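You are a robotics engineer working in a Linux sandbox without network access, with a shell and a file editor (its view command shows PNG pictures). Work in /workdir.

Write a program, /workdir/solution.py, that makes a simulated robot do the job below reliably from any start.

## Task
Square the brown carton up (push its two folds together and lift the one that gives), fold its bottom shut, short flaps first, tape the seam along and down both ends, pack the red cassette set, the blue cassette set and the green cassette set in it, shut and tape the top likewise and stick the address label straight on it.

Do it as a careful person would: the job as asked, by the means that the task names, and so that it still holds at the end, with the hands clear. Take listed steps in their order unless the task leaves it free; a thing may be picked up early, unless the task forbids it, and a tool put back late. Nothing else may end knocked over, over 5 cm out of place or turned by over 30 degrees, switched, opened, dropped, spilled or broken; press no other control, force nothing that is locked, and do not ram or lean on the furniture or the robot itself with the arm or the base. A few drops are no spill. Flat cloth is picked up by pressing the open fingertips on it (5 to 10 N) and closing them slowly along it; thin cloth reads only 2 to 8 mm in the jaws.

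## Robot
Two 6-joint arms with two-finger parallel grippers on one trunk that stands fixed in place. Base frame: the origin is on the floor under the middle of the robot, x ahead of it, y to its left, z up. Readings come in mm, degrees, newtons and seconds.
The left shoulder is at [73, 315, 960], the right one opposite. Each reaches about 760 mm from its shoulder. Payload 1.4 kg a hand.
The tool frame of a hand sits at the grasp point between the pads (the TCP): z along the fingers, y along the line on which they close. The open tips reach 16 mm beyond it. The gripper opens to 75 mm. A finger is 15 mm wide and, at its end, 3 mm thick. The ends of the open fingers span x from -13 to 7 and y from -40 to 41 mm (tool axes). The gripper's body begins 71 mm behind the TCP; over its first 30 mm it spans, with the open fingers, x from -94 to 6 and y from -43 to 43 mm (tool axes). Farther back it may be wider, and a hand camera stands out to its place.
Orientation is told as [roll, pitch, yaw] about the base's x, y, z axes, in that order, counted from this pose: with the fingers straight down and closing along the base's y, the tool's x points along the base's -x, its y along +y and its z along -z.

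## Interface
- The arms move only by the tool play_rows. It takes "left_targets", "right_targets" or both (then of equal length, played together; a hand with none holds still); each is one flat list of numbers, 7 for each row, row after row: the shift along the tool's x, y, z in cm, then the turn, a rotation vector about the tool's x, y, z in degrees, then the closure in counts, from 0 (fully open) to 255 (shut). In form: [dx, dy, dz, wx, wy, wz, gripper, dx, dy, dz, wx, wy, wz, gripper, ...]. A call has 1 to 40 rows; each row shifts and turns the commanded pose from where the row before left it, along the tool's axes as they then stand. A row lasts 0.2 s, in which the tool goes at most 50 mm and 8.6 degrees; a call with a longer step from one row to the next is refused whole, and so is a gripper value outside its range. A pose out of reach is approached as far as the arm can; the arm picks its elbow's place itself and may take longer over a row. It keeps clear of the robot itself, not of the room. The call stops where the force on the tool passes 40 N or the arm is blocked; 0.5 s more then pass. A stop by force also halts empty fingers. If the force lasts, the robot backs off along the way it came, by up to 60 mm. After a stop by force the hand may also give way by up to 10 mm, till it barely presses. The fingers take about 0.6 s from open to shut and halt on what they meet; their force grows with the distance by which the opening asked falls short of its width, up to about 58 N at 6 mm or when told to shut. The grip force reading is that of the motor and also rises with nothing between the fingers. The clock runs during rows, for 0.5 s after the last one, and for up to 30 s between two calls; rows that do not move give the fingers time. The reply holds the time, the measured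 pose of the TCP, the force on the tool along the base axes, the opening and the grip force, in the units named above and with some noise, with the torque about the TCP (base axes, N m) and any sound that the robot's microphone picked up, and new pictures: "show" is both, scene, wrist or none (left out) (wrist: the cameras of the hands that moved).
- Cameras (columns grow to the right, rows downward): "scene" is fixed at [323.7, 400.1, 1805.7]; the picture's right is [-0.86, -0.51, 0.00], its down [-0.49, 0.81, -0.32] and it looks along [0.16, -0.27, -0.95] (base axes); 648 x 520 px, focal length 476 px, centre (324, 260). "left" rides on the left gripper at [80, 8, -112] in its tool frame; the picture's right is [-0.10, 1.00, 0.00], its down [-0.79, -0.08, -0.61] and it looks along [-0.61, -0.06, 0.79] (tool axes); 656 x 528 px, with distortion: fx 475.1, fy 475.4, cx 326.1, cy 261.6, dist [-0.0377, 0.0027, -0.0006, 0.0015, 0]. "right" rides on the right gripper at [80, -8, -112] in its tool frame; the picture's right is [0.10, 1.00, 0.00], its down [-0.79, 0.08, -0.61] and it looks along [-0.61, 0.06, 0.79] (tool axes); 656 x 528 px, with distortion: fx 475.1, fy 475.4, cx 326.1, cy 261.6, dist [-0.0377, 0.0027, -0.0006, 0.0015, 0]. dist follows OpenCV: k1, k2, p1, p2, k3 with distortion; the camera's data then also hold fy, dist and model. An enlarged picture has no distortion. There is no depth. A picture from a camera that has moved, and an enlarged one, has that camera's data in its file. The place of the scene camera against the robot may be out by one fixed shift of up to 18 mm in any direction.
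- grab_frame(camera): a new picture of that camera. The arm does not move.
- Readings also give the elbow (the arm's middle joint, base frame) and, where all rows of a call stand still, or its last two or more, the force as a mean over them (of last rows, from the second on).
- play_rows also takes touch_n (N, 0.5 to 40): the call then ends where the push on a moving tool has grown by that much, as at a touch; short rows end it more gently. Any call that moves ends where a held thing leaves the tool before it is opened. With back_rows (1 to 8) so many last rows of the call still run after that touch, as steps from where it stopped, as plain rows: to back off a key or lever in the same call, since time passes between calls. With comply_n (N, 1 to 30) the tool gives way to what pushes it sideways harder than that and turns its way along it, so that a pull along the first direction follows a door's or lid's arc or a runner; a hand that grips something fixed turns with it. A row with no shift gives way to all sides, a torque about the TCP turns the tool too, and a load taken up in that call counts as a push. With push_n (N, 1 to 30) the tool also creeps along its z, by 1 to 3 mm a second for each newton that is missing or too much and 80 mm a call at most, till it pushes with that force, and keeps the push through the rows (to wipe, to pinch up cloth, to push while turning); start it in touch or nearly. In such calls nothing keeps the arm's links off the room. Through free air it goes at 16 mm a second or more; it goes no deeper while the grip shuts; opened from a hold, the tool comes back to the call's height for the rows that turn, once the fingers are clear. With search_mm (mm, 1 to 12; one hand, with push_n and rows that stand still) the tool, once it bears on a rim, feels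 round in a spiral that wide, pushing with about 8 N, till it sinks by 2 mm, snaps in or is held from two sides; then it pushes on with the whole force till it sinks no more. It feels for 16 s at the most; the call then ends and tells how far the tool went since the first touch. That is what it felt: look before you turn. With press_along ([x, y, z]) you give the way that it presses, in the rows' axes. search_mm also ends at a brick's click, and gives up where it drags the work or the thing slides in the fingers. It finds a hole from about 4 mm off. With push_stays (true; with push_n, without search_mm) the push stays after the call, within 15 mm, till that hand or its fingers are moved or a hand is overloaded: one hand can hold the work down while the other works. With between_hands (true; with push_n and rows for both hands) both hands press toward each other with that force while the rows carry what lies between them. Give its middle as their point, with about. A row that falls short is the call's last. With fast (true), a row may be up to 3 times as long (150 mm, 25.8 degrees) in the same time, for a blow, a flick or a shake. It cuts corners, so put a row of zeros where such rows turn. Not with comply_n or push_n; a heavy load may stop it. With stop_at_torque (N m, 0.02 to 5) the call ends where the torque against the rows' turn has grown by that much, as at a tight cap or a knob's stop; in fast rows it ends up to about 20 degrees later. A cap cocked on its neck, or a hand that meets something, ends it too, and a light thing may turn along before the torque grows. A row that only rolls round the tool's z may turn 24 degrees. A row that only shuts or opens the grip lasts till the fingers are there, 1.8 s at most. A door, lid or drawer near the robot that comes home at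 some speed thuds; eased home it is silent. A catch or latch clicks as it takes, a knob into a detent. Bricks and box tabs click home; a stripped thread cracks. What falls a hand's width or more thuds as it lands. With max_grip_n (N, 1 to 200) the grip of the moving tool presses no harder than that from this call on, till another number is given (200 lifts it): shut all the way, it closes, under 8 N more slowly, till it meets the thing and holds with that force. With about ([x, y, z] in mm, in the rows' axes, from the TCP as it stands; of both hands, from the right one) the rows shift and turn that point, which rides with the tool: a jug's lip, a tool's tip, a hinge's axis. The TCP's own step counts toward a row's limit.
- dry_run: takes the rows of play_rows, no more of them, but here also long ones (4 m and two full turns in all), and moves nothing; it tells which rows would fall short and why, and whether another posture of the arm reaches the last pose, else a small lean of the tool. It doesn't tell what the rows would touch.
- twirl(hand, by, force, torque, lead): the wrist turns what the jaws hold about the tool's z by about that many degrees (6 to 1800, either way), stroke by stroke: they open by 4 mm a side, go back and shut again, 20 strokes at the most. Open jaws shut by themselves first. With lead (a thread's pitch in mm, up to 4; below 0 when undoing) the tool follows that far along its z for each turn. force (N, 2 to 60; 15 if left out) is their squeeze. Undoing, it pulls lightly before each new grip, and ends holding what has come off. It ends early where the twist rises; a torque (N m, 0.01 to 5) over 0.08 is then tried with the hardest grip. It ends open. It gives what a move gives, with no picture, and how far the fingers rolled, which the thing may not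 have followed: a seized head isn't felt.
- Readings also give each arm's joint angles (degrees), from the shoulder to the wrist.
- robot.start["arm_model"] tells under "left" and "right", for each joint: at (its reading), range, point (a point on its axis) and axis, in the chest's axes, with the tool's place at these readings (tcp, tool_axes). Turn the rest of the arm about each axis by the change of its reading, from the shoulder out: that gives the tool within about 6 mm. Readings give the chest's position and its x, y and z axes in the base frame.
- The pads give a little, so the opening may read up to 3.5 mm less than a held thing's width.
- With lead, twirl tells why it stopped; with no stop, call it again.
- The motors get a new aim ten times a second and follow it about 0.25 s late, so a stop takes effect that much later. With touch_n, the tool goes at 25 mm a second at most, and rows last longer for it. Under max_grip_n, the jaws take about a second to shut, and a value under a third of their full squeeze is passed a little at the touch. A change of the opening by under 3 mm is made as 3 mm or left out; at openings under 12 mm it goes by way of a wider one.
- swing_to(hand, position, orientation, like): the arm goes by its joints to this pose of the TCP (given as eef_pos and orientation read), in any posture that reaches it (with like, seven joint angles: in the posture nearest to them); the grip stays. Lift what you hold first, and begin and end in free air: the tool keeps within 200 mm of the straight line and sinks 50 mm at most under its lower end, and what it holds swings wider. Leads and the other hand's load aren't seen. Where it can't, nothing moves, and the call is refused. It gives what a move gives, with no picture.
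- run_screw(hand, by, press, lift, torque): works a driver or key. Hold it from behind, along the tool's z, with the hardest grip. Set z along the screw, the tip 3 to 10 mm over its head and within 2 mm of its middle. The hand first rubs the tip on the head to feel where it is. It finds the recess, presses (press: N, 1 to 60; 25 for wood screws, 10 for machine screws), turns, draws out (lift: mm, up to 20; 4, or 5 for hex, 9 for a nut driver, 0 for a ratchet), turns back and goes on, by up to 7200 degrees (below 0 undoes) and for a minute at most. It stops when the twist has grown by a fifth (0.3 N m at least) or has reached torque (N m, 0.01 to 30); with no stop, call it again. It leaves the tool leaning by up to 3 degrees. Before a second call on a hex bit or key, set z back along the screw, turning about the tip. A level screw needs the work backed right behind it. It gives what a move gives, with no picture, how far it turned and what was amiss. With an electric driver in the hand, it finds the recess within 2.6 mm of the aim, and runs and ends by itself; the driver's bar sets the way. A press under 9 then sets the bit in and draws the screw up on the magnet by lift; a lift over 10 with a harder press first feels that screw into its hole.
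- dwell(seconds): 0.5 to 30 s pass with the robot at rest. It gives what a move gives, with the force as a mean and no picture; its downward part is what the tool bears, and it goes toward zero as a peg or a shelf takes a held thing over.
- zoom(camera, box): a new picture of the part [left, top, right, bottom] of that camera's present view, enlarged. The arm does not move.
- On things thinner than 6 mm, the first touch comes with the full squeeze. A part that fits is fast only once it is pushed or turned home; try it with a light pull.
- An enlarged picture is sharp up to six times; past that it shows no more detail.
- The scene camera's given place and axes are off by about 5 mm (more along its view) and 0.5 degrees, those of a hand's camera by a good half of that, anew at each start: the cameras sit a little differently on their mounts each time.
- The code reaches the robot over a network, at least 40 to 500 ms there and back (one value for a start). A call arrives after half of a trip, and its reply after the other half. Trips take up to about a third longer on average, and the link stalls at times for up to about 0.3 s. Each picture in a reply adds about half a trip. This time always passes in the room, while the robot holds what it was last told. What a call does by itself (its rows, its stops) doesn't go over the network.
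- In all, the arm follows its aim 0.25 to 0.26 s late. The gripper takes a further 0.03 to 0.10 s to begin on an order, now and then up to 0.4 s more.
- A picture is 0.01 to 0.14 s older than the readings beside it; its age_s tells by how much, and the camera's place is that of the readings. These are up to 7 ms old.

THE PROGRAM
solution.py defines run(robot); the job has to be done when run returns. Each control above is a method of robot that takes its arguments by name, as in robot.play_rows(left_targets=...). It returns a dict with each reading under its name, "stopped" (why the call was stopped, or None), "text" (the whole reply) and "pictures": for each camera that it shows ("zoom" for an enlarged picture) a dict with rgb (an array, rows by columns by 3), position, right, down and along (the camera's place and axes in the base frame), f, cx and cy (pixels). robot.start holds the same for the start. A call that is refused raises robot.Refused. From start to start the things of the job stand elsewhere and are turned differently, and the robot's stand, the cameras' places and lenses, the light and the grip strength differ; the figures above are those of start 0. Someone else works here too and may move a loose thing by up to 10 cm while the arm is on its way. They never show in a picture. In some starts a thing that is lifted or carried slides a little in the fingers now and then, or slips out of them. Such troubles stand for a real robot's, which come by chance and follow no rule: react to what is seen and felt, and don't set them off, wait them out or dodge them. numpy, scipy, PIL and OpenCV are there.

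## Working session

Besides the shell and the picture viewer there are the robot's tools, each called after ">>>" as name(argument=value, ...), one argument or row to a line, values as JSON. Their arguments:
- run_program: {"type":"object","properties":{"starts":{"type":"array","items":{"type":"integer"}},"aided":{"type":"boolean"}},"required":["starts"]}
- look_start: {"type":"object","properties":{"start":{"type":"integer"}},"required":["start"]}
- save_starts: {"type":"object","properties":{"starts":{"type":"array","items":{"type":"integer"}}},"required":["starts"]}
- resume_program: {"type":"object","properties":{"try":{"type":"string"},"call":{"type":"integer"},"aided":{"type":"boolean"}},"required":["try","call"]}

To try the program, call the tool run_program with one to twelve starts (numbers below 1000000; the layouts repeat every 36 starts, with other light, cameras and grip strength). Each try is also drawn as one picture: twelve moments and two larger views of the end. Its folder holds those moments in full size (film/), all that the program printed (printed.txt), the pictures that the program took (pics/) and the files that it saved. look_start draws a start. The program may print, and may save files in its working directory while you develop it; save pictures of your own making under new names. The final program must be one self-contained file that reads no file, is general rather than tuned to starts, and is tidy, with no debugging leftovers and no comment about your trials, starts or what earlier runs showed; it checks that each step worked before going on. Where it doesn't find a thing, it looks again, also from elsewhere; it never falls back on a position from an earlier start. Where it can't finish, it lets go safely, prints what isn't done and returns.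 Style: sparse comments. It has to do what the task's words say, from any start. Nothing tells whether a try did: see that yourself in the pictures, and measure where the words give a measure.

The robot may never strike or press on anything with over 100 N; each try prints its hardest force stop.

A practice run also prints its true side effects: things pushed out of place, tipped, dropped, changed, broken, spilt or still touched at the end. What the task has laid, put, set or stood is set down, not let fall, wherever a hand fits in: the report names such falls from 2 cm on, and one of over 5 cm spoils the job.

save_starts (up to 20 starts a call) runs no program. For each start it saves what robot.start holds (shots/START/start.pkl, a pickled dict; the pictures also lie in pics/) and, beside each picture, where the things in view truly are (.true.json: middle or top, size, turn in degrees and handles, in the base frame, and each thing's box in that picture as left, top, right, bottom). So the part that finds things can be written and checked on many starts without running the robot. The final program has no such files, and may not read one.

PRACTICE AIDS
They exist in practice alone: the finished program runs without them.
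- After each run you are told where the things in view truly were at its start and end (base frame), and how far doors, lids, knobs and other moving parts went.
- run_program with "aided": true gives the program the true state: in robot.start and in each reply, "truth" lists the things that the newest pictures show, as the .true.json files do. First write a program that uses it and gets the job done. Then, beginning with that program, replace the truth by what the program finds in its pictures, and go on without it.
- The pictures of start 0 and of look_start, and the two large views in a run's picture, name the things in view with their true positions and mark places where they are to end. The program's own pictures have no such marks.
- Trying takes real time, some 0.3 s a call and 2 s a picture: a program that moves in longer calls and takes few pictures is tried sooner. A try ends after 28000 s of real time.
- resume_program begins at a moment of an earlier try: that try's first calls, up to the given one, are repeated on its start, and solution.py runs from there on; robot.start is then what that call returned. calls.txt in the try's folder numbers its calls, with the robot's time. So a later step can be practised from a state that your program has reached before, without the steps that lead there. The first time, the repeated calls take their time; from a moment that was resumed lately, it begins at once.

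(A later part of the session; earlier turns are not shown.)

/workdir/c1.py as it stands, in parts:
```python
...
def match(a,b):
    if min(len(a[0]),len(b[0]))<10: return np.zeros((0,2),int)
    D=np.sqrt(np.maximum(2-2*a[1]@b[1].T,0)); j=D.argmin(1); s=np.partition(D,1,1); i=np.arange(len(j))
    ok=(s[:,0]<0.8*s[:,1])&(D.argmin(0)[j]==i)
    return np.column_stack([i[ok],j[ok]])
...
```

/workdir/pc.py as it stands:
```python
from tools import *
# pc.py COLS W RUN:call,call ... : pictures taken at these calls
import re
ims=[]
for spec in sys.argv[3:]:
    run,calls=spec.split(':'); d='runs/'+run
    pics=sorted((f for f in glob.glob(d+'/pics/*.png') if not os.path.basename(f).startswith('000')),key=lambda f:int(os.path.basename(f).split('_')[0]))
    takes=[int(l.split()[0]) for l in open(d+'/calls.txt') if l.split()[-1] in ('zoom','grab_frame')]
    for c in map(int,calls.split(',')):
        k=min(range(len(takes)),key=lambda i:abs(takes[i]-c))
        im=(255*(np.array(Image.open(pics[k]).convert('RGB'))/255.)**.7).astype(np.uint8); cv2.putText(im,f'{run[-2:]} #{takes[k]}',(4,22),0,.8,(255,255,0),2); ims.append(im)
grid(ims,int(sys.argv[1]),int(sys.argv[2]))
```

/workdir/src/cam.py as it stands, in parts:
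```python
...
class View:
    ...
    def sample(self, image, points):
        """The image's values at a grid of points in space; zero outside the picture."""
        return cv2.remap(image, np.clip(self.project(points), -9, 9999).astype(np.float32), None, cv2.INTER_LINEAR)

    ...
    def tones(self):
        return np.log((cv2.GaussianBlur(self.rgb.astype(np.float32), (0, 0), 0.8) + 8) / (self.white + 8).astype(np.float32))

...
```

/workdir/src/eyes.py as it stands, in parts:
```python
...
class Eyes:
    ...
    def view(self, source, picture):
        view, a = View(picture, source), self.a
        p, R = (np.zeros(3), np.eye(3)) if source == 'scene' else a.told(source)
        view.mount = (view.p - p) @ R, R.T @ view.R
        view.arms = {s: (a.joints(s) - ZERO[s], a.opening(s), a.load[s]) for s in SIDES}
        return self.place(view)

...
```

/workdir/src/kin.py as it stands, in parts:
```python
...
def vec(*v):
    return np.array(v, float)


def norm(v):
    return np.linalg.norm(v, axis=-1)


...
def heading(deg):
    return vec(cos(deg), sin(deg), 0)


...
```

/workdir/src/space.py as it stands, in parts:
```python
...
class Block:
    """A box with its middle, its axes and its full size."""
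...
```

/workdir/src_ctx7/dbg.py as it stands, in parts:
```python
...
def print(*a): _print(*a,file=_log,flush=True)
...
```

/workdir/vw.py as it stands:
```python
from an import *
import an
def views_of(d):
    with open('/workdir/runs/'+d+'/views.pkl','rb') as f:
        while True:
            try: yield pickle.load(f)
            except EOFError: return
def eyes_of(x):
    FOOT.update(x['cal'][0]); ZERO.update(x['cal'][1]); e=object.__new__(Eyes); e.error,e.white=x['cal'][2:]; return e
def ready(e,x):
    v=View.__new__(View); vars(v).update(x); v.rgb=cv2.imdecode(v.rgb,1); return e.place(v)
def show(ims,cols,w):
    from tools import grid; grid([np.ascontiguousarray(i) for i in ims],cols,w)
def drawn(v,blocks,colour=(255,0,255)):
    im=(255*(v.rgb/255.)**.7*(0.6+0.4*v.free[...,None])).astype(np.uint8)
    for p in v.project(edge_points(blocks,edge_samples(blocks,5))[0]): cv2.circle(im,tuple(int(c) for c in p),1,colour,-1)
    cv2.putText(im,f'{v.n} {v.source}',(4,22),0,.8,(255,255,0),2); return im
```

```bash
cd /workdir && cat src/cam.py; sed -n 1,60p src/see.py
```

```text
# Hue, half its width, least and most saturation, least and most brightness, all against the table's grey.
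COLOURS = {'red': (-8, 17, 0.25, 9, -2.2, 9), 'green': (-143, 25, 0.2, 9, -1.8, 9), 'blue': (120, 25, 0.25, 9, -1.6, 9),
           'card': (-58, 13, 0.22, 0.75, -1.4, 9), 'tape': (-66, 12, 0.68, 9, -1.7, 9),
           'dark': (0, 999, -9, 0.35, -9, -0.7), 'paper': (0, 999, -9, 0.2, -0.3, 9)}


def within(x, low, high, soft):
    return np.clip(np.minimum(x - low, high - x) / soft + 0.5, 0, 1)


class View:
    """A picture without distortion and the camera that took it."""

    def __init__(self, picture, source):
        self.source, self.rgb = source, np.ascontiguousarray(picture['rgb'])
        self.K = np.array([[picture['f'], 0, picture['cx'] - 0.5],
                           [0, picture.get('fy', picture['f']), picture['cy'] - 0.5], [0, 0, 1]])
        if picture.get('dist') is not None:
            self.rgb = cv2.undistort(self.rgb, self.K, np.array(picture['dist'], float))
        self.p = np.array(picture['position'], float)
        self.R = Rot.from_matrix(np.column_stack([picture[k] for k in ('right', 'down', 'along')])).as_matrix()

    def reset(self, white):
        self.free = np.pad(np.ones(np.subtract(self.rgb.shape[:2], 8), np.float32), 4)
        self.white, self.masks = white, {}

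    def project(self, points):
        d = (np.asarray(points, float) - self.p) @ self.R
        return d[..., :2] / np.maximum(d[..., 2:], 1e-3) * self.K.diagonal()[:2] + self.K[:2, 2]

    def rays(self, pixels):
        xy = (np.asarray(pixels, float) - self.K[:2, 2]) / self.K.diagonal()[:2]
        return np.concatenate([xy, np.ones_like(xy[..., :1])], -1) @ self.R.T

    def sample(self, image, points):
        """The image's values at a grid of points in space; zero outside the picture."""
        return cv2.remap(image, np.clip(self.project(points), -9, 9999).astype(np.float32), None, cv2.INTER_LINEAR)

    def hide(self, balls):
        """Marks the part of the picture that a solid round these balls covers."""
        balls = balls[(balls[:, :3] - self.p) @ self.R[:, 2] > balls[:, 3] / 2 + 8]
        if len(balls):
            ring = rot(Z, np.arange(0, 360, 30)) @ X @ self.R.T
            pixels = self.project(balls[:, None, :3] + ring * (balls[:, 3:, None] * 1.1 + 2)).reshape(-1, 2)
            cv2.fillConvexPoly(self.free, cv2.convexHull(np.clip(pixels, -2e4, 2e4).astype(np.int32)), 0)

    def tones(self):
        return np.log((cv2.GaussianBlur(self.rgb.astype(np.float32), (0, 0), 0.8) + 8) / (self.white + 8).astype(np.float32))

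    def mask(self, colour):
        """How well each pixel has that colour, from 0 to 1."""
        if colour not in self.masks:
            r, g, b = np.moveaxis(self.tones(), -1, 0)
            hue, width, pale, rich, dim, bright = COLOURS[colour]
            self.masks[colour] = (within(wrap(np.degrees(np.arctan2(b - g, r - g)) - hue), -width, width, 8)
                                  * within(np.hypot(r - g, b - g), pale, rich, 0.12) * within(g, dim, bright, 0.3))
        return self.masks[colour]
def first_hit(eye, points, blocks, shrink=0.0):
    """How far along the way from the eye to each point the first block lies, as a fraction."""
    first = np.full(points.shape[:-1], np.inf)
    for block in blocks:
        half = np.maximum(block.size / 2 - shrink, 0.01)
        start, way = (eye - block.middle) @ block.axes, (points - eye) @ block.axes + 1e-9
        a, b = (-half - start) / way, (half - start) / way
        enter = np.minimum(a, b).max(-1)
        first = np.minimum(first, np.where((enter < np.maximum(a, b).min(-1)) & (enter > 0), enter, np.inf))
    return first


def edge_samples(blocks, spacing):
    """Points along the blocks' edges: the block, the edge's axis and the place in units of the block's size."""
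    rows = []
    for (b, block), axis in itertools.product(enumerate(blocks), range(3)):
        count = int(block.size[axis] / spacing)
        corners = itertools.product((-0.5, 0.5) if block.size[0] > 5 else (0,), (-0.5, 0.5))
        for t, corner in itertools.product(range(count), corners):
            rows.append((b, axis, *np.insert(corner, axis, (t + 0.5) / count - 0.5)))
    rows = np.array(rows)
    return rows[:, 0].astype(int), rows[:, 1].astype(int), rows[:, 2:]


def edge_points(blocks, samples):
    which, axis, place = samples
    middles, axes, sizes = (np.array([getattr(b, k) for b in blocks])[which] for k in ('middle', 'axes', 'size'))
    return middles + (axes @ (place * sizes)[..., None])[..., 0], axes[np.arange(len(which)), :, axis]


def facing(block, eye):
    """Of a thin plate, whose rims look dark, only the face that is turned to the eye."""
    if block.size[0] > 5:
        return block
    normal = block.axes[:, 0] * np.sign((eye - block.middle) @ block.axes[:, 0])
    return Block(block.middle + normal * block.size[0] / 2, block.axes, block.size * vec(0, 1, 1))


def edge_evidence(view, blocks, samples, colour, others, offsets):
    """For the edge points in sight: their indices, normals, whether they are on the outline, and how much
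    the picture looks like their edge at each offset along the normal."""
    blocks = [facing(b, view.p) for b in blocks]
    points, ways = edge_points(blocks, samples)
    sight = points - view.p
    seen = (first_hit(view.p, points, blocks + others, 0.6) > 1) & (np.abs((unit(sight) * ways).sum(-1)) < 0.95)
    seen = np.flatnonzero(seen & (view.sample(view.free, points[None])[0] > 0.9))
    if not len(seen):
        return seen, np.zeros((0, 3)), np.zeros(0, bool), np.zeros((0, len(offsets)))
    points, normals = points[seen], unit(np.cross(sight, ways)[seen])
    pixel = norm(sight[seen])[:, None, None] / view.K[0, 0] * normals[:, None]
    line = points[:, None] + offsets[:, None] * normals[:, None]
    tones = view.tones()
    step = sum(view.sample(tones, line + pixel + ways[seen, None] * t) - view.sample(tones, line - pixel + ways[seen, None] * t)
               for t in (-1.5, 0, 1.5)) / 3
    strength = norm(step) + 2 * norm(step - step.mean(-1, keepdims=True))
    body = [np.isfinite(first_hit(view.p, points + s * vec(1.5, 7)[:, None, None] * normals, blocks)).any(0)[:, None] for s in (-1, 1)]
    shown = [view.sample(view.mask(colour), line + s * 2.5 * pixel) for s in (-1, 1)]
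    gate = np.prod([np.where(b, m, 1 - 0.6 * m) for b, m in zip(body, shown)], 0) * np.where(body[0] & body[1], 0.6, 1)
    return seen, normals, (body[0] ^ body[1])[:, 0], strength / (strength + 0.3) * gate * view.sample(view.free, line)
```

```bash
cd /workdir && cat > ta.py <<'E'
# the views that strip_lies used: ta.py RUN...
from vw import *
import re
def checks(run):
    vs=list(views_of(run)); log=open(f'/workdir/runs/{run}/log.txt').read().split('\n')
    out=[]
    for i,l in enumerate(log):
        if l.startswith('contrast'):
            m=re.match(r'\s*seen \[(.*?)\] (\S+)',log[i-1]); n=int(re.findall(r'#(\d+)',' '.join(log[:i]))[-1])
            k=[j for j,x in enumerate(vs) if x['n']>n and x['source']=='left' and vs[j+1]['source']=='scene']
            out.append((np.array(m[1].split(),float),float(m[2]),vs[k[0]],vs[k[0]+1],l))
    return out
if __name__=='__main__':
    ims=[]
    for run in sys.argv[1:]:
        mid,yaw,h,s,l=checks(run)[0]; e=eyes_of(h)
        for x in (h,s): ims.append(drawn(ready(e,x),[Block(mid,yaw,(208,148,96))]))
    show(ims,4,480)
E
python3 ta.py 083_start110 083_start115 083_start109 083_start116
```

```text
Traceback (most recent call last):
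  File "/workdir/ta.py", line 15, in <module>
    for run in sys.argv[1:]:
               ^^^
NameError: name 'sys' is not defined. Did you forget to import 'sys'?
```

View /tmp/m.png

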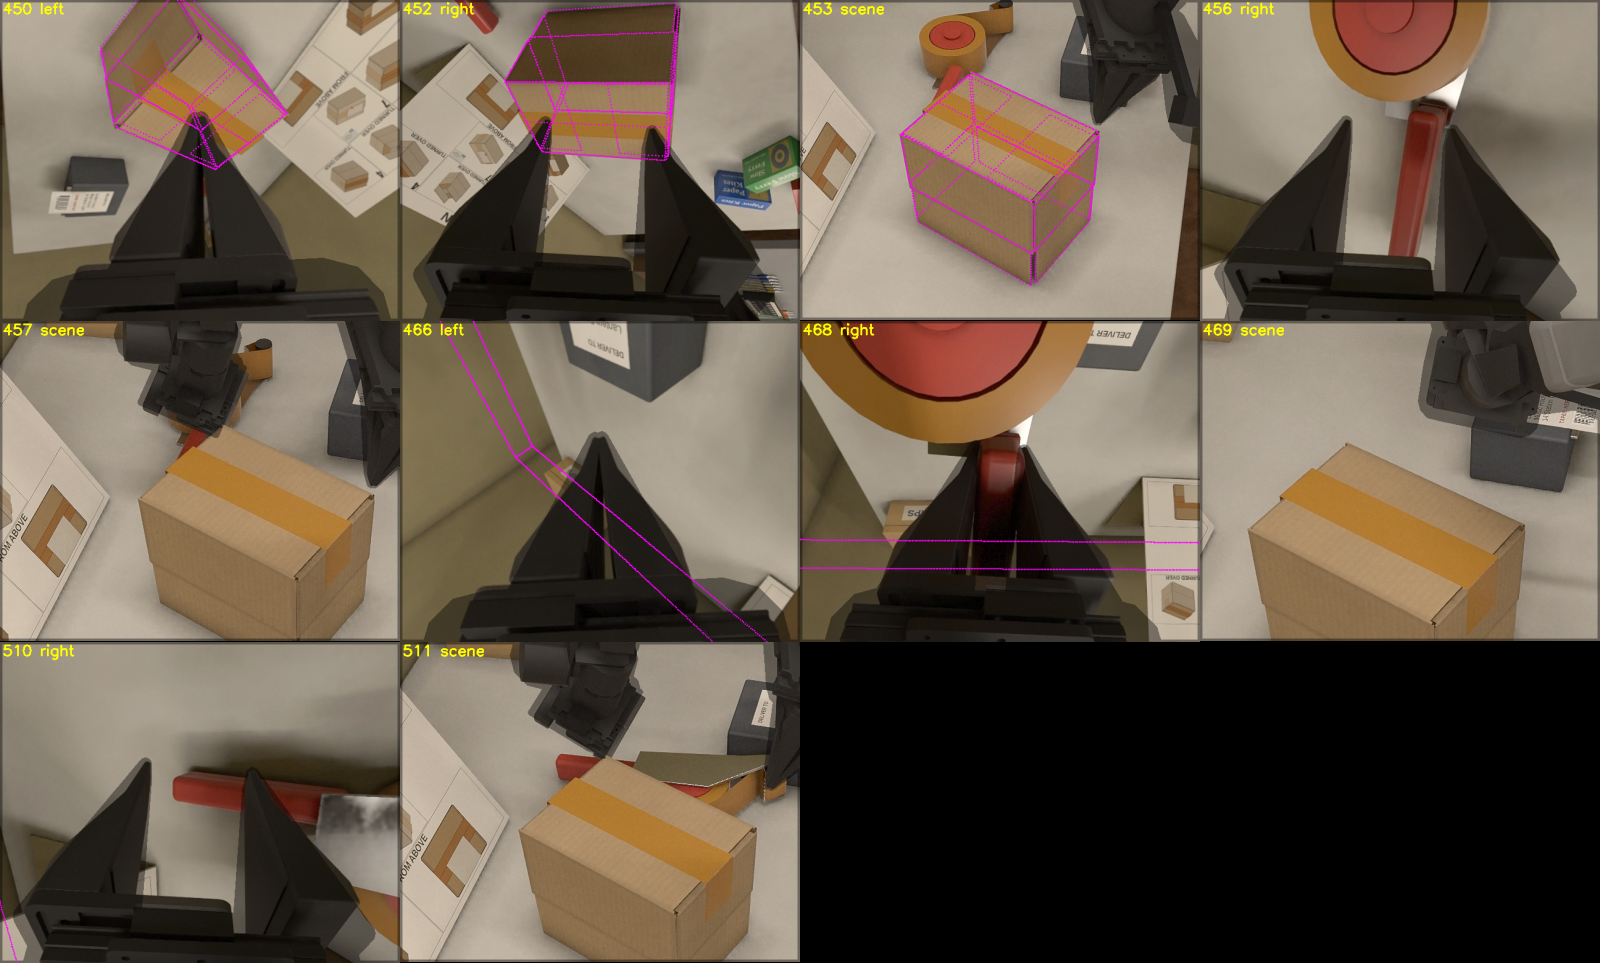

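```bash
cd /workdir && sed -i 's/^import re/import re,sys/' ta.py && cat an.py | head -12 && python3 ta.py 083_start110 083_start115 083_start109 083_start116
```

```text
import pickle,numpy as np,itertools
src=open('/workdir/solution.py').read().replace("open('log.txt','w')","__import__('sys').stdout")
exec(compile(src,'/workdir/solution.py','exec'),globals())
class R0: start=pickle.load(open('/workdir/shots/13/start.pkl','rb'))
a=Arms(R0); B=[TABLE_TOP,easel((658,-1),-98,470),Block((325,-416,777),-71,(122,144,76)),Block((538,-452,769),-99,(307,125,58))]
def why(side,ps,Rs,blocks,width=10,load=None,touched=()):
    q,room=inverse(side,ps,Rs); b=arm_balls(side,q,width,load)
    for i in range(len(ps)):
        d=np.array([k.distance(b[i,:,:3])-b[i,:,3] for k in list(blocks)+ROBOT_BODY]); d[len(blocks):,:4]=99; k,j=np.unravel_index(d.argmin(),d.shape)
        print('  ',side[0],i,ps[i].round().astype(int).tolist(),'q',q[i].round().astype(int).tolist(),'room',int(room[i]),'gap',int(d.min()),'block',k,'ball',j,'touched',int(gap(arm_balls(side,q[i],width,tips=False),touched)))
LAY=pickle.load(open('/workdir/layouts.pkl','rb'))
def bench(st):
```

View /tmp/m.png

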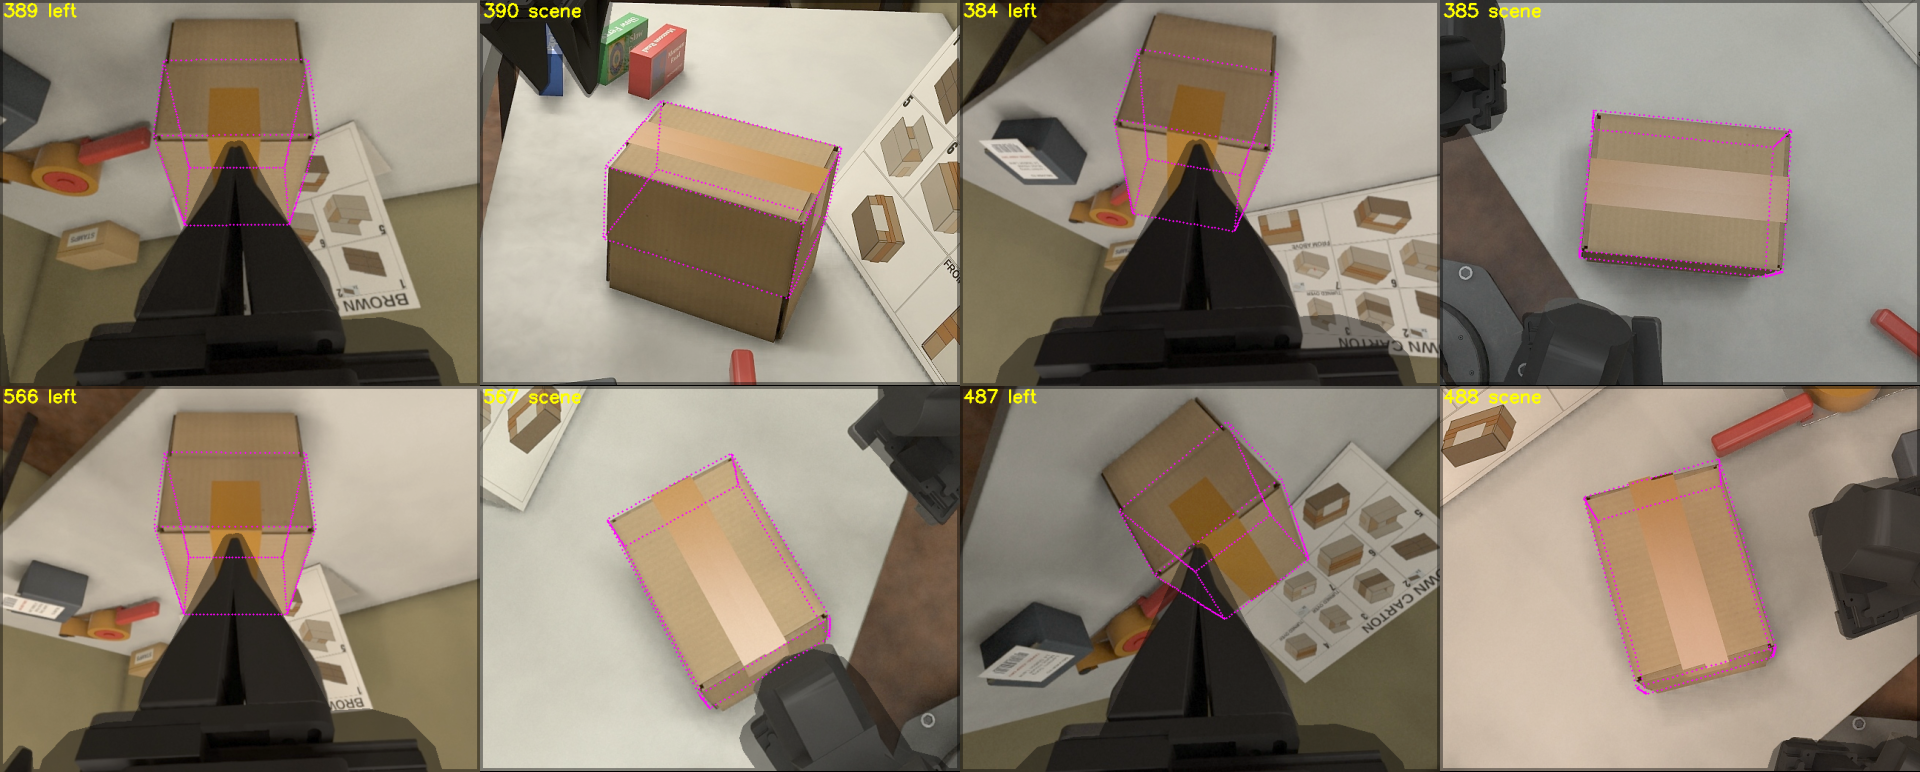

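```bash
cd /workdir && cat > ta2.py <<'E'
from ta import *
def con(view,points,across):
    rows = points[:, None] + np.outer((-52, -44, -36, -12, -7, 9, 36, 44, 52), across)
    step = vec(-0.5, 1, -0.5) @ view.sample(view.tones(), rows).reshape(-1, 3, 3, 3).mean((0, 2))
    return norm(step) if view.sample(view.free, rows).min() > 0.9 else np.nan
for st in range(108,120):
    for mid,yaw,h,s,l in checks(f'083_start{st}')[:3:2]:
        e=eyes_of(h); vs=[ready(e,x) for x in (h,s)]; L,A=heading(yaw),heading(yaw+90)
        tops=[mid+L*al+Z*49.5+np.outer((-12,0,12),L) for al in (-70,0,70)]
        bare=[mid+A*s_*77+L*al+np.outer((-12,0,12),Z) for s_ in (-1,1) for al in (0,)]
        print(st,(100*np.array([np.fmax(*(con(v,p,A) for v in vs)) for p in tops])).round(),'bare',(100*np.array([con(v,p,L) for v in vs for p in bare])).round(),l)
E
python3 ta2.py
```

```text
108 [21. 20. 46.] bare [nan 27.  1.  3.] contrast [ 4.8 18.1 35.6 69.7]
108 [12. 32. 52.] bare [nan 50.  6.  7.] contrast [10.1 24.8 39.8 47. ]
109 [58. 31. 22.] bare [15. 12. 10.  5.] contrast [13.8  4.7 20.3 65. ]
109 [52. 21. 28.] bare [12. 12.  5.  6.] contrast [12.2  5.3 24.1 61.1]
110 [24. 15. 42.] bare [23. 29.  4.  3.] contrast [ 4.9 14.8 33.9 57.2]
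110 [31. 13. 44.] bare [20. 20.  6.  2.] contrast [ 4.4 12.3 34.5 49.8]
111 [63. 37. 19.] bare [17. nan  3.  1.] contrast [15.4  6.9 18.8 63.6]
112 [nan nan 79.] bare [28. 14. 33. nan] contrast [ nan  nan 58.9 38.4]
113 [nan 40. 61.] bare [23. 20.  1.  9.] contrast [ nan 32.1 47.7 38.7]
114 [15. 32. 54.] bare [20. 25.  1.  1.] contrast [14.4 26.9 40.9 67.2]
115 [31. 53. 44.] bare [27. 40. 10.  1.] contrast [ 4.9 11.4  9.8 66.5]
115 [28. 46. 44.] bare [19. 41.  1.  3.] contrast [ 4.7 10.3  9.  42.5]
116 [47. 24. 24.] bare [nan 33.  9.  2.] contrast [10.9  4.3 20.3 68.7]
116 [48. 21. 29.] bare [36. nan  4.  2.] contrast [10.1  4.7 22.9 55. ]
117 [12. 13. 19.] bare [33. 51.  1.  0.] contrast [12.  11.9 19.  67.5]
118 [72. 51. 12.] bare [26. nan  9.  2.] contrast [18.1 11.1 10.  67.9]
119 [59. 69. 88.] bare [nan 39.  2.  0.] contrast [43.4 52.3 65.6  nan]
```

```bash
cd /workdir && tail -32 runs/083_start109/log.txt | cut -c1-200; echo; grep -A40 '>> 9' runs/083_start112/log.txt | cut -c1-200; echo; grep -A60 '>> 12' runs/083_start119/log.txt | cut -c1-220
```

```text
  #949 (-116 -17 32 5 0) roller (-108 -3 -24) F [-6.  1. -5.] [-2.  0. 14.] 21.9
      slip [-8.2  4.   3.9] miss [ 0.1 -0.9  2.6] ()
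  #950 (-116 -46 32 5 -1.3) roller (-108 -4 -53) F [-5. -0. -3.] [-2.  0. 14.] 21.9
      slip [-8.2  4.   3.9] miss [0.6 0.1 3.4] ()
  #951 (-128 -46 32 0 0) roller (-120 -1 -50) F [-0. -0. -3.] [-2. -0. 15.] 21.9
      slip [-8.2  4.   3.9] miss [ 0.3 -2.9 -0. ] ()
  #952 (-128 -17 32 0 0) roller (-120 12 -23) F [ 0. -1. -5.] [-1. -0. 14.] 21.9
      slip [ -8.2 -10.    3.9] miss [ 0.2 -1.8  1.7] ()
  #953 (-116 -17 32 5 0) roller (-108 12 -22) F [-7. -0. -4.] [-1.  1. 14.] 21.9
      slip [ -8.2 -10.    3.9] miss [ 0.4 -1.9  1.5] ()
  #954 (-116 -17 32 5 0) roller (-108 12 -23) F [-5. -0. -5.] [-1.  1. 13.] 21.9
      slip [ -7.7 -10.    3.9] miss [ 0.2 -1.8  1.7] ()
  #955 (-116 -46 32 5 -1.3) roller (-109 11 -53) F [-4. -0. -3.] [-1.  1. 14.] 21.9
      slip [ -7.7 -10.    3.9] miss [ 0.9 -0.6  3.1] ()
  #956 (-128 -46 32 0 0) roller (-121 13 -50) F [ 1. -1. -3.] [-2.  2. 14.] 21.9
      slip [ -7.7 -10.    3.9] miss [ 0.5 -2.5  0.2] ()
   call 957 heard: snap
  #957 (-140 90 55 0 0) roller (-133 7 89) F [-0.  1. -4.] [-2.  1. 15.] 21.9
      slip [-7.7 -3.   3.9] miss [ 1.2 -4.1 -2.6] (snap)
strip False
  lift 1.3 (95.7)
  seen [496.7 -47.8 790. ] -40.6 90.7 [90. 90. 90. 90.] | W 89.3 Bb:90 Fb:90 Lb:90 Bt:90 Ft:90 Lt:90 Rt:90 ([494.5 -51.  790. ]) ((139.0 90))
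resync right [ 0.   1.  -2.3  1.3 -0.2 -0.2]
gun [ 678.4 -610.2  -97.7] [ 688.9 -618.2 -100. ]
TROUBLE NoWay('the right arm cannot get to its place') tape take_gun reach travel travel_path
  lift 0.3 (98.6)
  seen [496.9 -48.1 790. ] -40.5 90.7 [93.1 94.7 95.8 80.1] | W 89.3 Bb:90 Fb:90 Lb:90 Bt:90 Ft:90 Lt:90 Rt:90 ([494.5 -51.  790. ]) ((139.0 90))
TROUBLE NoWay('the right arm cannot get to its place') tape take_gun reach travel travel_path
  lift -0.4 (94.1)
  seen [497.7 -47.8 790. ] -40.7 90.4 [93.6 97.2 92.5 89. ] | W 89.3 Bb:90 Fb:90 Lb:90 Bt:90 Ft:90 Lt:90 Rt:90 ([494.5 -51.  790. ]) ((139.0 90))
TROUBLE NoWay('the right arm cannot get to its place') tape take_gun reach travel travel_path
GAVE UP the right arm cannot get to its place

>> 9 pack it
pick red 1 0 [-18.   0.  26.] [ 0.24  0.   -0.97] 1.9 [478.3  39.7]
pick red 1 0 [-18.   0.  26.] [ 0.12  0.   -0.99] -1.9 [478.3  39.7]
clear red (red) 1341 549 549
pick red 0 0 [ 0.  0. 26.] [ 0.  0. -1.] -1.7 [459.5 440. ]
clear blue (blue green red) 1341 524 524
pick blue 3 0 [ 0.  0. 26.] [-0.21  0.   -0.98] -1.8 [539.5 200. ]
clear green (green red blue) 1341 703 703
pick green 0 0 [ 0.  0. 26.] [ 0.  0. -1.] 13.0 [259.5 420. ]
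put [ 0.2 -1.5 -1.3] 36.7 9.0
clear red (red blue) 1341 644 644
pick red 0 0 [ 0.  0. 26.] [ 0.  0. -1.] -1.7 [299.5 560. ]
clear green (green blue red) 1341 703 703
pick green 0 0 [ 0.  0. 26.] [ 0.  0. -1.] 13.0 [259.5 420. ]
put [ 0.7  2.4 -3.5] 36.4 12.2
clear blue (blue red) 1341 622 622
pick blue 2 0 [ 0.  0. 26.] [ 0.  0. -1.] -1.8 [539.5 240. ]
clear green (green red blue) 1341 703 703
pick green 0 0 [ 0.  0. 26.] [ 0.  0. -1.] 13.0 [259.5 420. ]
put [ 0.8  0.7 -2.7] 36.4 13.0
clear red (red blue) 1341 644 644
pick red 0 0 [ 0.  0. 26.] [ 0.  0. -1.] -1.7 [299.5 560. ]
TROUBLE Trouble('there is no room for the cassette sets') pack clear_away
  lift 0.9 (92.5)
  seen [427.5  37.9 789.2] 1.1 92.5 [0.6 1.  1.4 1.6] | W 87.5 Bb:90 Fb:90 Rb:90 Ft:1 ([430.5  39.  790. ]) ((-179.0 90))
pick red 1 0 [-18.   0.  26.] [ 0.12  0.   -0.99] -1.9 [478.5  38.9]
clear red (red) 1344 647 647
pick red 0 0 [ 0.  0. 26.] [ 0.  0. -1.] -1.7 [459.5 440. ]
clear blue (blue green red) 1344 625 625
pick blue 1 0 [ 0.  0. 26.] [-0.21  0.   -0.98] -1.8 [539.5 220. ]
clear green (green red blue) 1344 706 706
pick green 0 0 [ 0.  0. 26.] [ 0.  0. -1.] 13.0 [259.5 420. ]
put [ 0.4 -0.8 -3.3] 36.4 12.9
clear red (red blue) 1344 647 647
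pick red 0 0 [ 0.  0. 26.] [ 0.  0. -1.] -1.7 [299.5 560. ]
clear green (green blue red) 1344 706 706
pick green 0 0 [ 0.  0. 26.] [ 0.  0. -1.] 13.0 [259.5 420. ]
put [ 0.6 -0.  -2.1] 36.4 13.8
clear blue (blue red) 1344 625 625
pick blue 1 0 [ 0.  0. 26.] [-0.21  0.   -0.98] -1.8 [539.5 220. ]
clear green (green red blue) 1344 706 706

>> 12 stick the label on
label grip (66 0 -1 10) 6
label grip (66 0 -1 10) 6
label [ 388.  -281.5  -88.7] [ 386.8 -280.5  -88.7] (((397.0 -278.0 815.0) -88.0))
  #677 open tip [ 360.4 -281.4  815.1]  [ 0.75 -0.4  -0.18] 74.7
  #678 raised tip [ 383.8 -281.5  835.7]  [ 0.31  0.2  -0.83] 74.7
  #679 pinched tip [ 361.4 -281.9  828.9]  [-4.5 -0.  -3.3] 0.3
  #680 peeled tip [ 407.6 -282.   936.4]  [-0.7  1.2 -0.8] 0.3
lay 7.3 [469.4 -49.2 935. ] [ 0.6  -0.51 -0.62]
resync right [ 0.3 -0.7  1.9 -0.8  0.5  0.1]
  lift -3.4 (88.8)
in hand None 60.0 None (((502.0 -69.0 898.0) -130.0 49))
lay 8.0 [470.  -50.2 935. ] [ 0.6  -0.51 -0.62]
  lift -2.5 (88.8)
in hand None 60.0 None (((503.0 -68.0 899.0) -130.0 49))
lay 8.0 [469.8 -49.8 935. ] [ 0.6  -0.51 -0.62]
  lift -2.9 (76.5)
in hand None 60.0 None (((502.0 -69.0 898.0) -130.0 49))
lay 8.0 [470.8 -51.  935. ] [ 0.6  -0.51 -0.62]
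  lift -3.0 (77.6)
in hand None 60.0 None (((502.0 -69.0 899.0) -130.0 49))
TROUBLE NoWay('the left arm has no free way') stick_label lay_label park travel travel_path route
REACH , approached as far as the arm can: row 5 (row 5: joint 4 at its end (1 is at the shoulder); short by 8.0 mm and 0.0 degrees) right joints allow a turn about th
STOP 1392.9 out of reach
resync right [-0.8 -2.3  9.3 -7.1 -3.6  0.8]
  lift -0.2 (86.6 78.8 78.7 70.5)
  seen [502.5 -45.6 790. ] -40.4 89.7 [94.1 96.3 91.4 78.7] | W 89.8 Bb:90 Fb:90 Bt:90 Ft:90 Lt:90 Rt:90 ([512.5 -42.5 790. ]) ((140.0 90))
label grip (66 0 -1 10) 6
label grip (66 0 -1 10) 6
label [ 386.8 -280.5  -88.7] None (((450.0 -33.0 840.0) -134.0))
TROUBLE Trouble('the label is not to be seen') stick_label peel_label search
  lift -0.5 (86.6 76.5 77.0 72.2)
  seen [503.  -46.6 790. ] -40.2 89.9 [94.1 96.6 92.3 84. ] | W 89.8 Fb:90 Lb:90 Bt:90 Ft:90 Lt:90 Rt:90 ([512.5 -42.5 790. ]) ((140.0 90))
label grip (66 0 -1 10) 6
label grip (66 0 -1 10) 6
label [ 386.8 -280.5  -88.7] None (((450.0 -33.0 840.0) -134.0))
REACH , approached as far as the arm can: row 10 (row 10: the arm would meet the robot's body; short by 4.0 mm and 4.0 degrees) right joints allow a turn about the to
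STOP 1526.0 out of reach
REACH , approached as far as the arm can: row 1 (row 1: the arm would meet the robot's body; short by 7.0 mm and 7.0 degrees) right joints allow a turn about the tool
STOP 1527.0 out of reach
REACH , approached as far as the arm can: row 1 (row 1: the arm would meet the robot's body; short by 7.0 mm and 7.0 degrees) right joints allow a turn about the tool
STOP 1528.1 out of reach
REACH , approached as far as the arm can: row 1 (row 1: the arm would meet the robot's body; short by 6.0 mm and 7.0 degrees) right joints allow a turn about the tool
STOP 1529.2 out of reach
REACH , approached as far as the arm can: row 1 (row 1: the arm would meet the robot's body; short by 6.0 mm and 7.0 degrees) right joints allow a turn about the tool
STOP 1530.3 out of reach
REACH , approached as far as the arm can: row 1 (row 1: the arm would meet the robot's body; short by 6.0 mm and 7.0 degrees) right joints allow a turn about the tool
STOP 1531.3 out of reach
TROUBLE Trouble('the label is not to be seen') stick_label peel_label search
GAVE UP the label is not to be seen
```

```bash
cd /workdir && grep -A75 '>> 11' runs/083_start109/log.txt | grep -v '^   call' | cut -c1-150 | head -64; grep -E '^gun \[' runs/083_start1{09,10,15,16}/log.txt | cut -c1-100 | head -24
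```

```text
>> 11 tape the top
gun [ 677.2 -606.8  -98.2] [ 678.4 -610.2  -97.7]
gun reach 22.3 -1.7
gun lifted 21.9
hold 8.0 [[-0.77  0.   -0.64] [-0.    1.   -0.  ] [ 0.64 -0.   -0.77]]
moved? [-0.8 -1.6 -1.6 -0.1] 94.6 920
  #923 held (l (-20 14 -23) (-5 6 19) 48.3) (r (-1 0 -3) (0 0 -3) 21.9)
tips [-27.9   2.   48.9]
seam -2.0 -2.0 0.4
roller -3.0 0.7
  #926 (130 -50 80 0 0) roller (130 4 -46) F [ 1.  1. -4.] [-7.  1. 19.] 21.9
      slip [ 0. -3.  0.] miss [ 0.2 -1.  -4.1] ()
  #927 (116 -50 80 -5 0) roller (111 2 -51) F [ 6.  1. -4.] [-7.  1. 20.] 21.9
      slip [ 0. -3.  0.] miss [4.7 0.8 1.2] (rip)
  #928 (116 -50 80 -5 0) roller (111 2 -50) F [ 6.  1. -4.] [-7.  1. 21.] 21.9
      slip [ 4.7 -3.   0. ] miss [ 0.2  1.3 -0.1] ()
  #929 (116 -4 80 -5 1.3) roller (102 11 2) F [ 2. -0. -2.] [-7.  2. 19.] 21.9
      slip [ 4.7 -3.   0. ] miss [ 9.4 -8.  -6.3] (rip)
  #930 (98 19 75 0 0) roller (92 2 20) F [ 0.  2. -3.] [-7.  2. 20.] 21.9
      slip [ 4.7 -3.   0. ] miss [ 1.8  0.7 -0.5] ()
  #931 (98 12 75 0 -6) roller (87 -6 6) F [-2. -0.  1.] [-5.  3. 19.] 21.9
      slip [ 4.7 -3.   0. ] miss [6.1 8.9 6.1] (rip)
  #932 (98 12 75 0 -6) roller (90 -1 5) F [ 0. -1.  2.] [-5.  2. 18.] 21.9
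      slip [ 4.7 -3.   6.1] miss [3.6 4.3 0.9] ()
  #933 (72 12 72 -1.5 -6) roller (60 4 5) F [2. 1. 1.] [-7.  2. 18.] 21.9
      slip [ 4.7 -3.   6.1] miss [ 7.3 -0.7  0.7] (rip)
press 9.1 [-26.6  68.4  59.2] [[ 0.29 -0.5   0.82] [-0.87 -0.5  -0.  ] [ 0.41 -0.71 -0.57]]
resync left [ 0.1  0.8 -1.9  1.  -0.1  0. ]
  #939 pressed (l (1 14 -38) (-2 2 14) 0.0) (r (-15 -4 -31) (2 0 1) 21.9)
  #940 (-70 12 38 -1.5 -6) roller (-75 5 8) F [ 1. -3.  2.] [-2.  0. 14.] 21.9
      slip [ 4.7 -3.   6.1] miss [ 0.3 -1.9 -2.2] (rip rip rip rip)
  #941 (-96.7 12 35 -1.5 -6) roller (-96 -1 9) F [ 0. -2.  2.] [-2.  0. 13.] 21.9
      slip [ 4.7 -3.   3.9] miss [-5.5  4.1 -1.2] (rip)
  #942 (-128 -17 32 0 0) roller (-125 8 -13) F [ 7. -7. -1.] [-1. -2. 13.] 21.9
      slip [-4.3 -3.   3.9] miss [ 1.  -4.5 -8.2] ()
  #943 (-116 -17 32 5 0) roller (-109 1 -21) F [-6.  1. -3.] [-2.  1. 14.] 21.9
      slip [-4.3 -3.   3.9] miss [-2.9  1.6  0.4] ()
  #944 (-116 -17 32 5 0) roller (-108 3 -23) F [-5.  2. -5.] [ 0. -1. 13.] 21.9
      slip [-7.2 -3.   3.9] miss [-0.5  0.3  1.9] ()
  #945 (-116 -46 32 5 -1.3) roller (-108 2 -52) F [-5. -0. -2.] [-2. -0. 14.] 21.9
      slip [-7.2 -3.   3.9] miss [-0.4  0.8  2.5] ()
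  #946 (-128 -46 32 0 0) roller (-121 6 -49) F [ 0. -1. -3.] [-2.  1. 13.] 21.9
      slip [-7.2 -3.   3.9] miss [ 0.6 -3.3 -0.8] ()
  #947 (-128 -17 32 0 0) roller (-123 1 -21) F [-0.  1. -6.] [-2.  0. 13.] 21.9
      slip [-7.2  4.   3.9] miss [ 1.8 -4.9 -0.4] ()
  #948 (-116 -17 32 5 0) roller (-108 -3 -24) F [-6.  1. -4.] [-1.  0. 14.] 21.9
      slip [-7.2  4.   3.9] miss [-0.9 -1.   2.6] ()
  #949 (-116 -17 32 5 0) roller (-108 -3 -24) F [-6.  1. -5.] [-2.  0. 14.] 21.9
      slip [-8.2  4.   3.9] miss [ 0.1 -0.9  2.6] ()
  #950 (-116 -46 32 5 -1.3) roller (-108 -4 -53) F [-5. -0. -3.] [-2.  0. 14.] 21.9
      slip [-8.2  4.   3.9] miss [0.6 0.1 3.4] ()
  #951 (-128 -46 32 0 0) roller (-120 -1 -50) F [-0. -0. -3.] [-2. -0. 15.] 21.9
      slip [-8.2  4.   3.9] miss [ 0.3 -2.9 -0. ] ()
  #952 (-128 -17 32 0 0) roller (-120 12 -23) F [ 0. -1. -5.] [-1. -0. 14.] 21.9
      slip [ -8.2 -10.    3.9] miss [ 0.2 -1.8  1.7] ()
  #953 (-116 -17 32 5 0) roller (-108 12 -22) F [-7. -0. -4.] [-1.  1. 14.] 21.9
      slip [ -8.2 -10.    3.9] miss [ 0.4 -1.9  1.5] ()
  #954 (-116 -17 32 5 0) roller (-108 12 -23) F [-5. -0. -5.] [-1.  1. 13.] 21.9
      slip [ -7.7 -10.    3.9] miss [ 0.2 -1.8  1.7] ()
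  #955 (-116 -46 32 5 -1.3) roller (-109 11 -53) F [-4. -0. -3.] [-1.  1. 14.] 21.9
      slip [ -7.7 -10.    3.9] miss [ 0.9 -0.6  3.1] ()
  #956 (-128 -46 32 0 0) roller (-121 13 -50) F [ 1. -1. -3.] [-2.  2. 14.] 21.9
      slip [ -7.7 -10.    3.9] miss [ 0.5 -2.5  0.2] ()
  #957 (-140 90 55 0 0) roller (-133 7 89) F [-0.  1. -4.] [-2.  1. 15.] 21.9
runs/083_start109/log.txt:gun [ 669.4 -600.9  -97.2] [ 673.6 -601.1  -96.8]
runs/083_start109/log.txt:gun [ 673.6 -601.1  -96.8] [ 674.4 -603.9  -98.2]
runs/083_start109/log.txt:gun [ 674.4 -603.9  -98.2] [ 677.2 -606.8  -98.2]
runs/083_start109/log.txt:gun [ 677.2 -606.8  -98.2] [ 678.4 -610.2  -97.7]
runs/083_start109/log.txt:gun [ 678.4 -610.2  -97.7] [ 688.9 -618.2 -100. ]
runs/083_start110/log.txt:gun [ 505.7 -301.2  -92.4] [ 507.8 -302.4  -90.3]
runs/083_start110/log.txt:gun [ 507.8 -302.4  -90.3] [ 505.5 -299.5  -89.9]
runs/083_start110/log.txt:gun [ 505.5 -299.5  -89.9] [ 501.3 -299.6  -89.2]
runs/083_start110/log.txt:gun [ 501.3 -299.6  -89.2] [ 498.5 -301.2  -89.2]
runs/083_start110/log.txt:gun [ 482.  -297.1  -90.5] [ 484.1 -297.1  -88.9]
runs/083_start110/log.txt:gun [ 516.1 -248.7  -85.9] [ 516.8 -247.4  -83.9]
runs/083_start110/log.txt:gun [ 498.5 -301.2  -89.2] [ 497.1 -303.1  -89. ]
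runs/083_start110/log.txt:gun [ 497.1 -303.1  -89. ] [ 494.6 -303.4  -88.7]
runs/083_start110/log.txt:gun [ 494.6 -303.4  -88.7] [ 491.6 -303.8  -88.4]
runs/083_start110/log.txt:gun [ 491.6 -303.8  -88.4] [ 489.8 -304.2  -88.2]
runs/083_start110/log.txt:gun [ 489.8 -304.2  -88.2] [ 487.8 -303.1  -87.8]
runs/083_start110/log.txt:gun [ 487.8 -303.1  -87.8] [ 485.4 -303.9  -87.7]
runs/083_start110/log.txt:gun [ 485.4 -303.9  -87.7] [ 483.8 -305.6  -87.2]
runs/083_start110/log.txt:gun [ 483.8 -305.6  -87.2] [ 482.  -305.1  -86.7]
runs/083_start115/log.txt:gun [ 674.3 -424.7  -71. ] [ 678.3 -426.7  -72.7]
runs/083_start115/log.txt:gun [ 678.3 -426.7  -72.7] [ 676.7 -426.8  -74. ]
runs/083_start115/log.txt:gun [ 676.7 -426.8  -74. ] [ 676.4 -422.4  -72.4]
runs/083_start115/log.txt:gun [ 676.4 -422.4  -72.4] [ 674.8 -420.8  -73.9]
runs/083_start115/log.txt:gun [ 674.8 -420.8  -73.9] [ 674.8 -415.9  -74. ]
```

```bash
cd /workdir && python3 pc.py 4 480 083_start109:925,935,962,965,970,975,1005,1012; awk '$1>=915 && $1<=975' runs/083_start109/calls.txt | tr '\n' ';' | cut -c1-1800
```

```text
915 1506.2 s play_rows;916 1509.7 s play_rows;917 1510.7 s play_rows;918 1511.7 s play_rows;919 1513.5 s play_rows;920 1514.6 s dwell;921 1514.7 s grab_frame;922 1514.8 s zoom;923 1518.8 s play_rows;924 1519.9 s dwell;925 1520.0 s grab_frame;926 1523.3 s play_rows;927 1525.7 s play_rows;928 1526.5 s play_rows;929 1529.0 s play_rows;930 1532.4 s play_rows;931 1534.2 s play_rows;932 1535.0 s play_rows;933 1536.8 s play_rows;934 1539.0 s play_rows;935 1540.2 s play_rows;936 1545.6 s play_rows;937 1546.6 s play_rows;938 1548.0 s play_rows;939 1551.0 s play_rows;940 1558.1 s play_rows;941 1559.7 s play_rows;942 1563.2 s play_rows;943 1565.0 s play_rows;944 1565.8 s play_rows;945 1567.4 s play_rows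;946 1569.0 s play_rows;947 1570.4 s play_rows;948 1572.3 s play_rows;949 1573.1 s play_rows;950 1574.7 s play_rows;951 1576.3 s play_rows;952 1578.0 s play_rows;953 1579.8 s play_rows;954 1580.5 s play_rows;955 1582.2 s play_rows;956 1583.8 s play_rows;957 1590.4 s play_rows;958 1593.0 s play_rows;959 1594.1 s play_rows;960 1597.8 s play_rows;961 1603.0 s play_rows;962 1604.2 s play_rows;963 1605.2 s play_rows;964 1607.8 s play_rows;965 1609.0 s play_rows;966 1612.3 s play_rows;967 1616.0 s play_rows;968 1617.0 s dwell;969 1617.1 s grab_frame;970 1618.2 s dwell;971 1618.3 s grab_frame;972 1618.4 s zoom;973 1623.0 s play_rows;974 1624.0 s play_rows;975 1625.0 s dwell;
```

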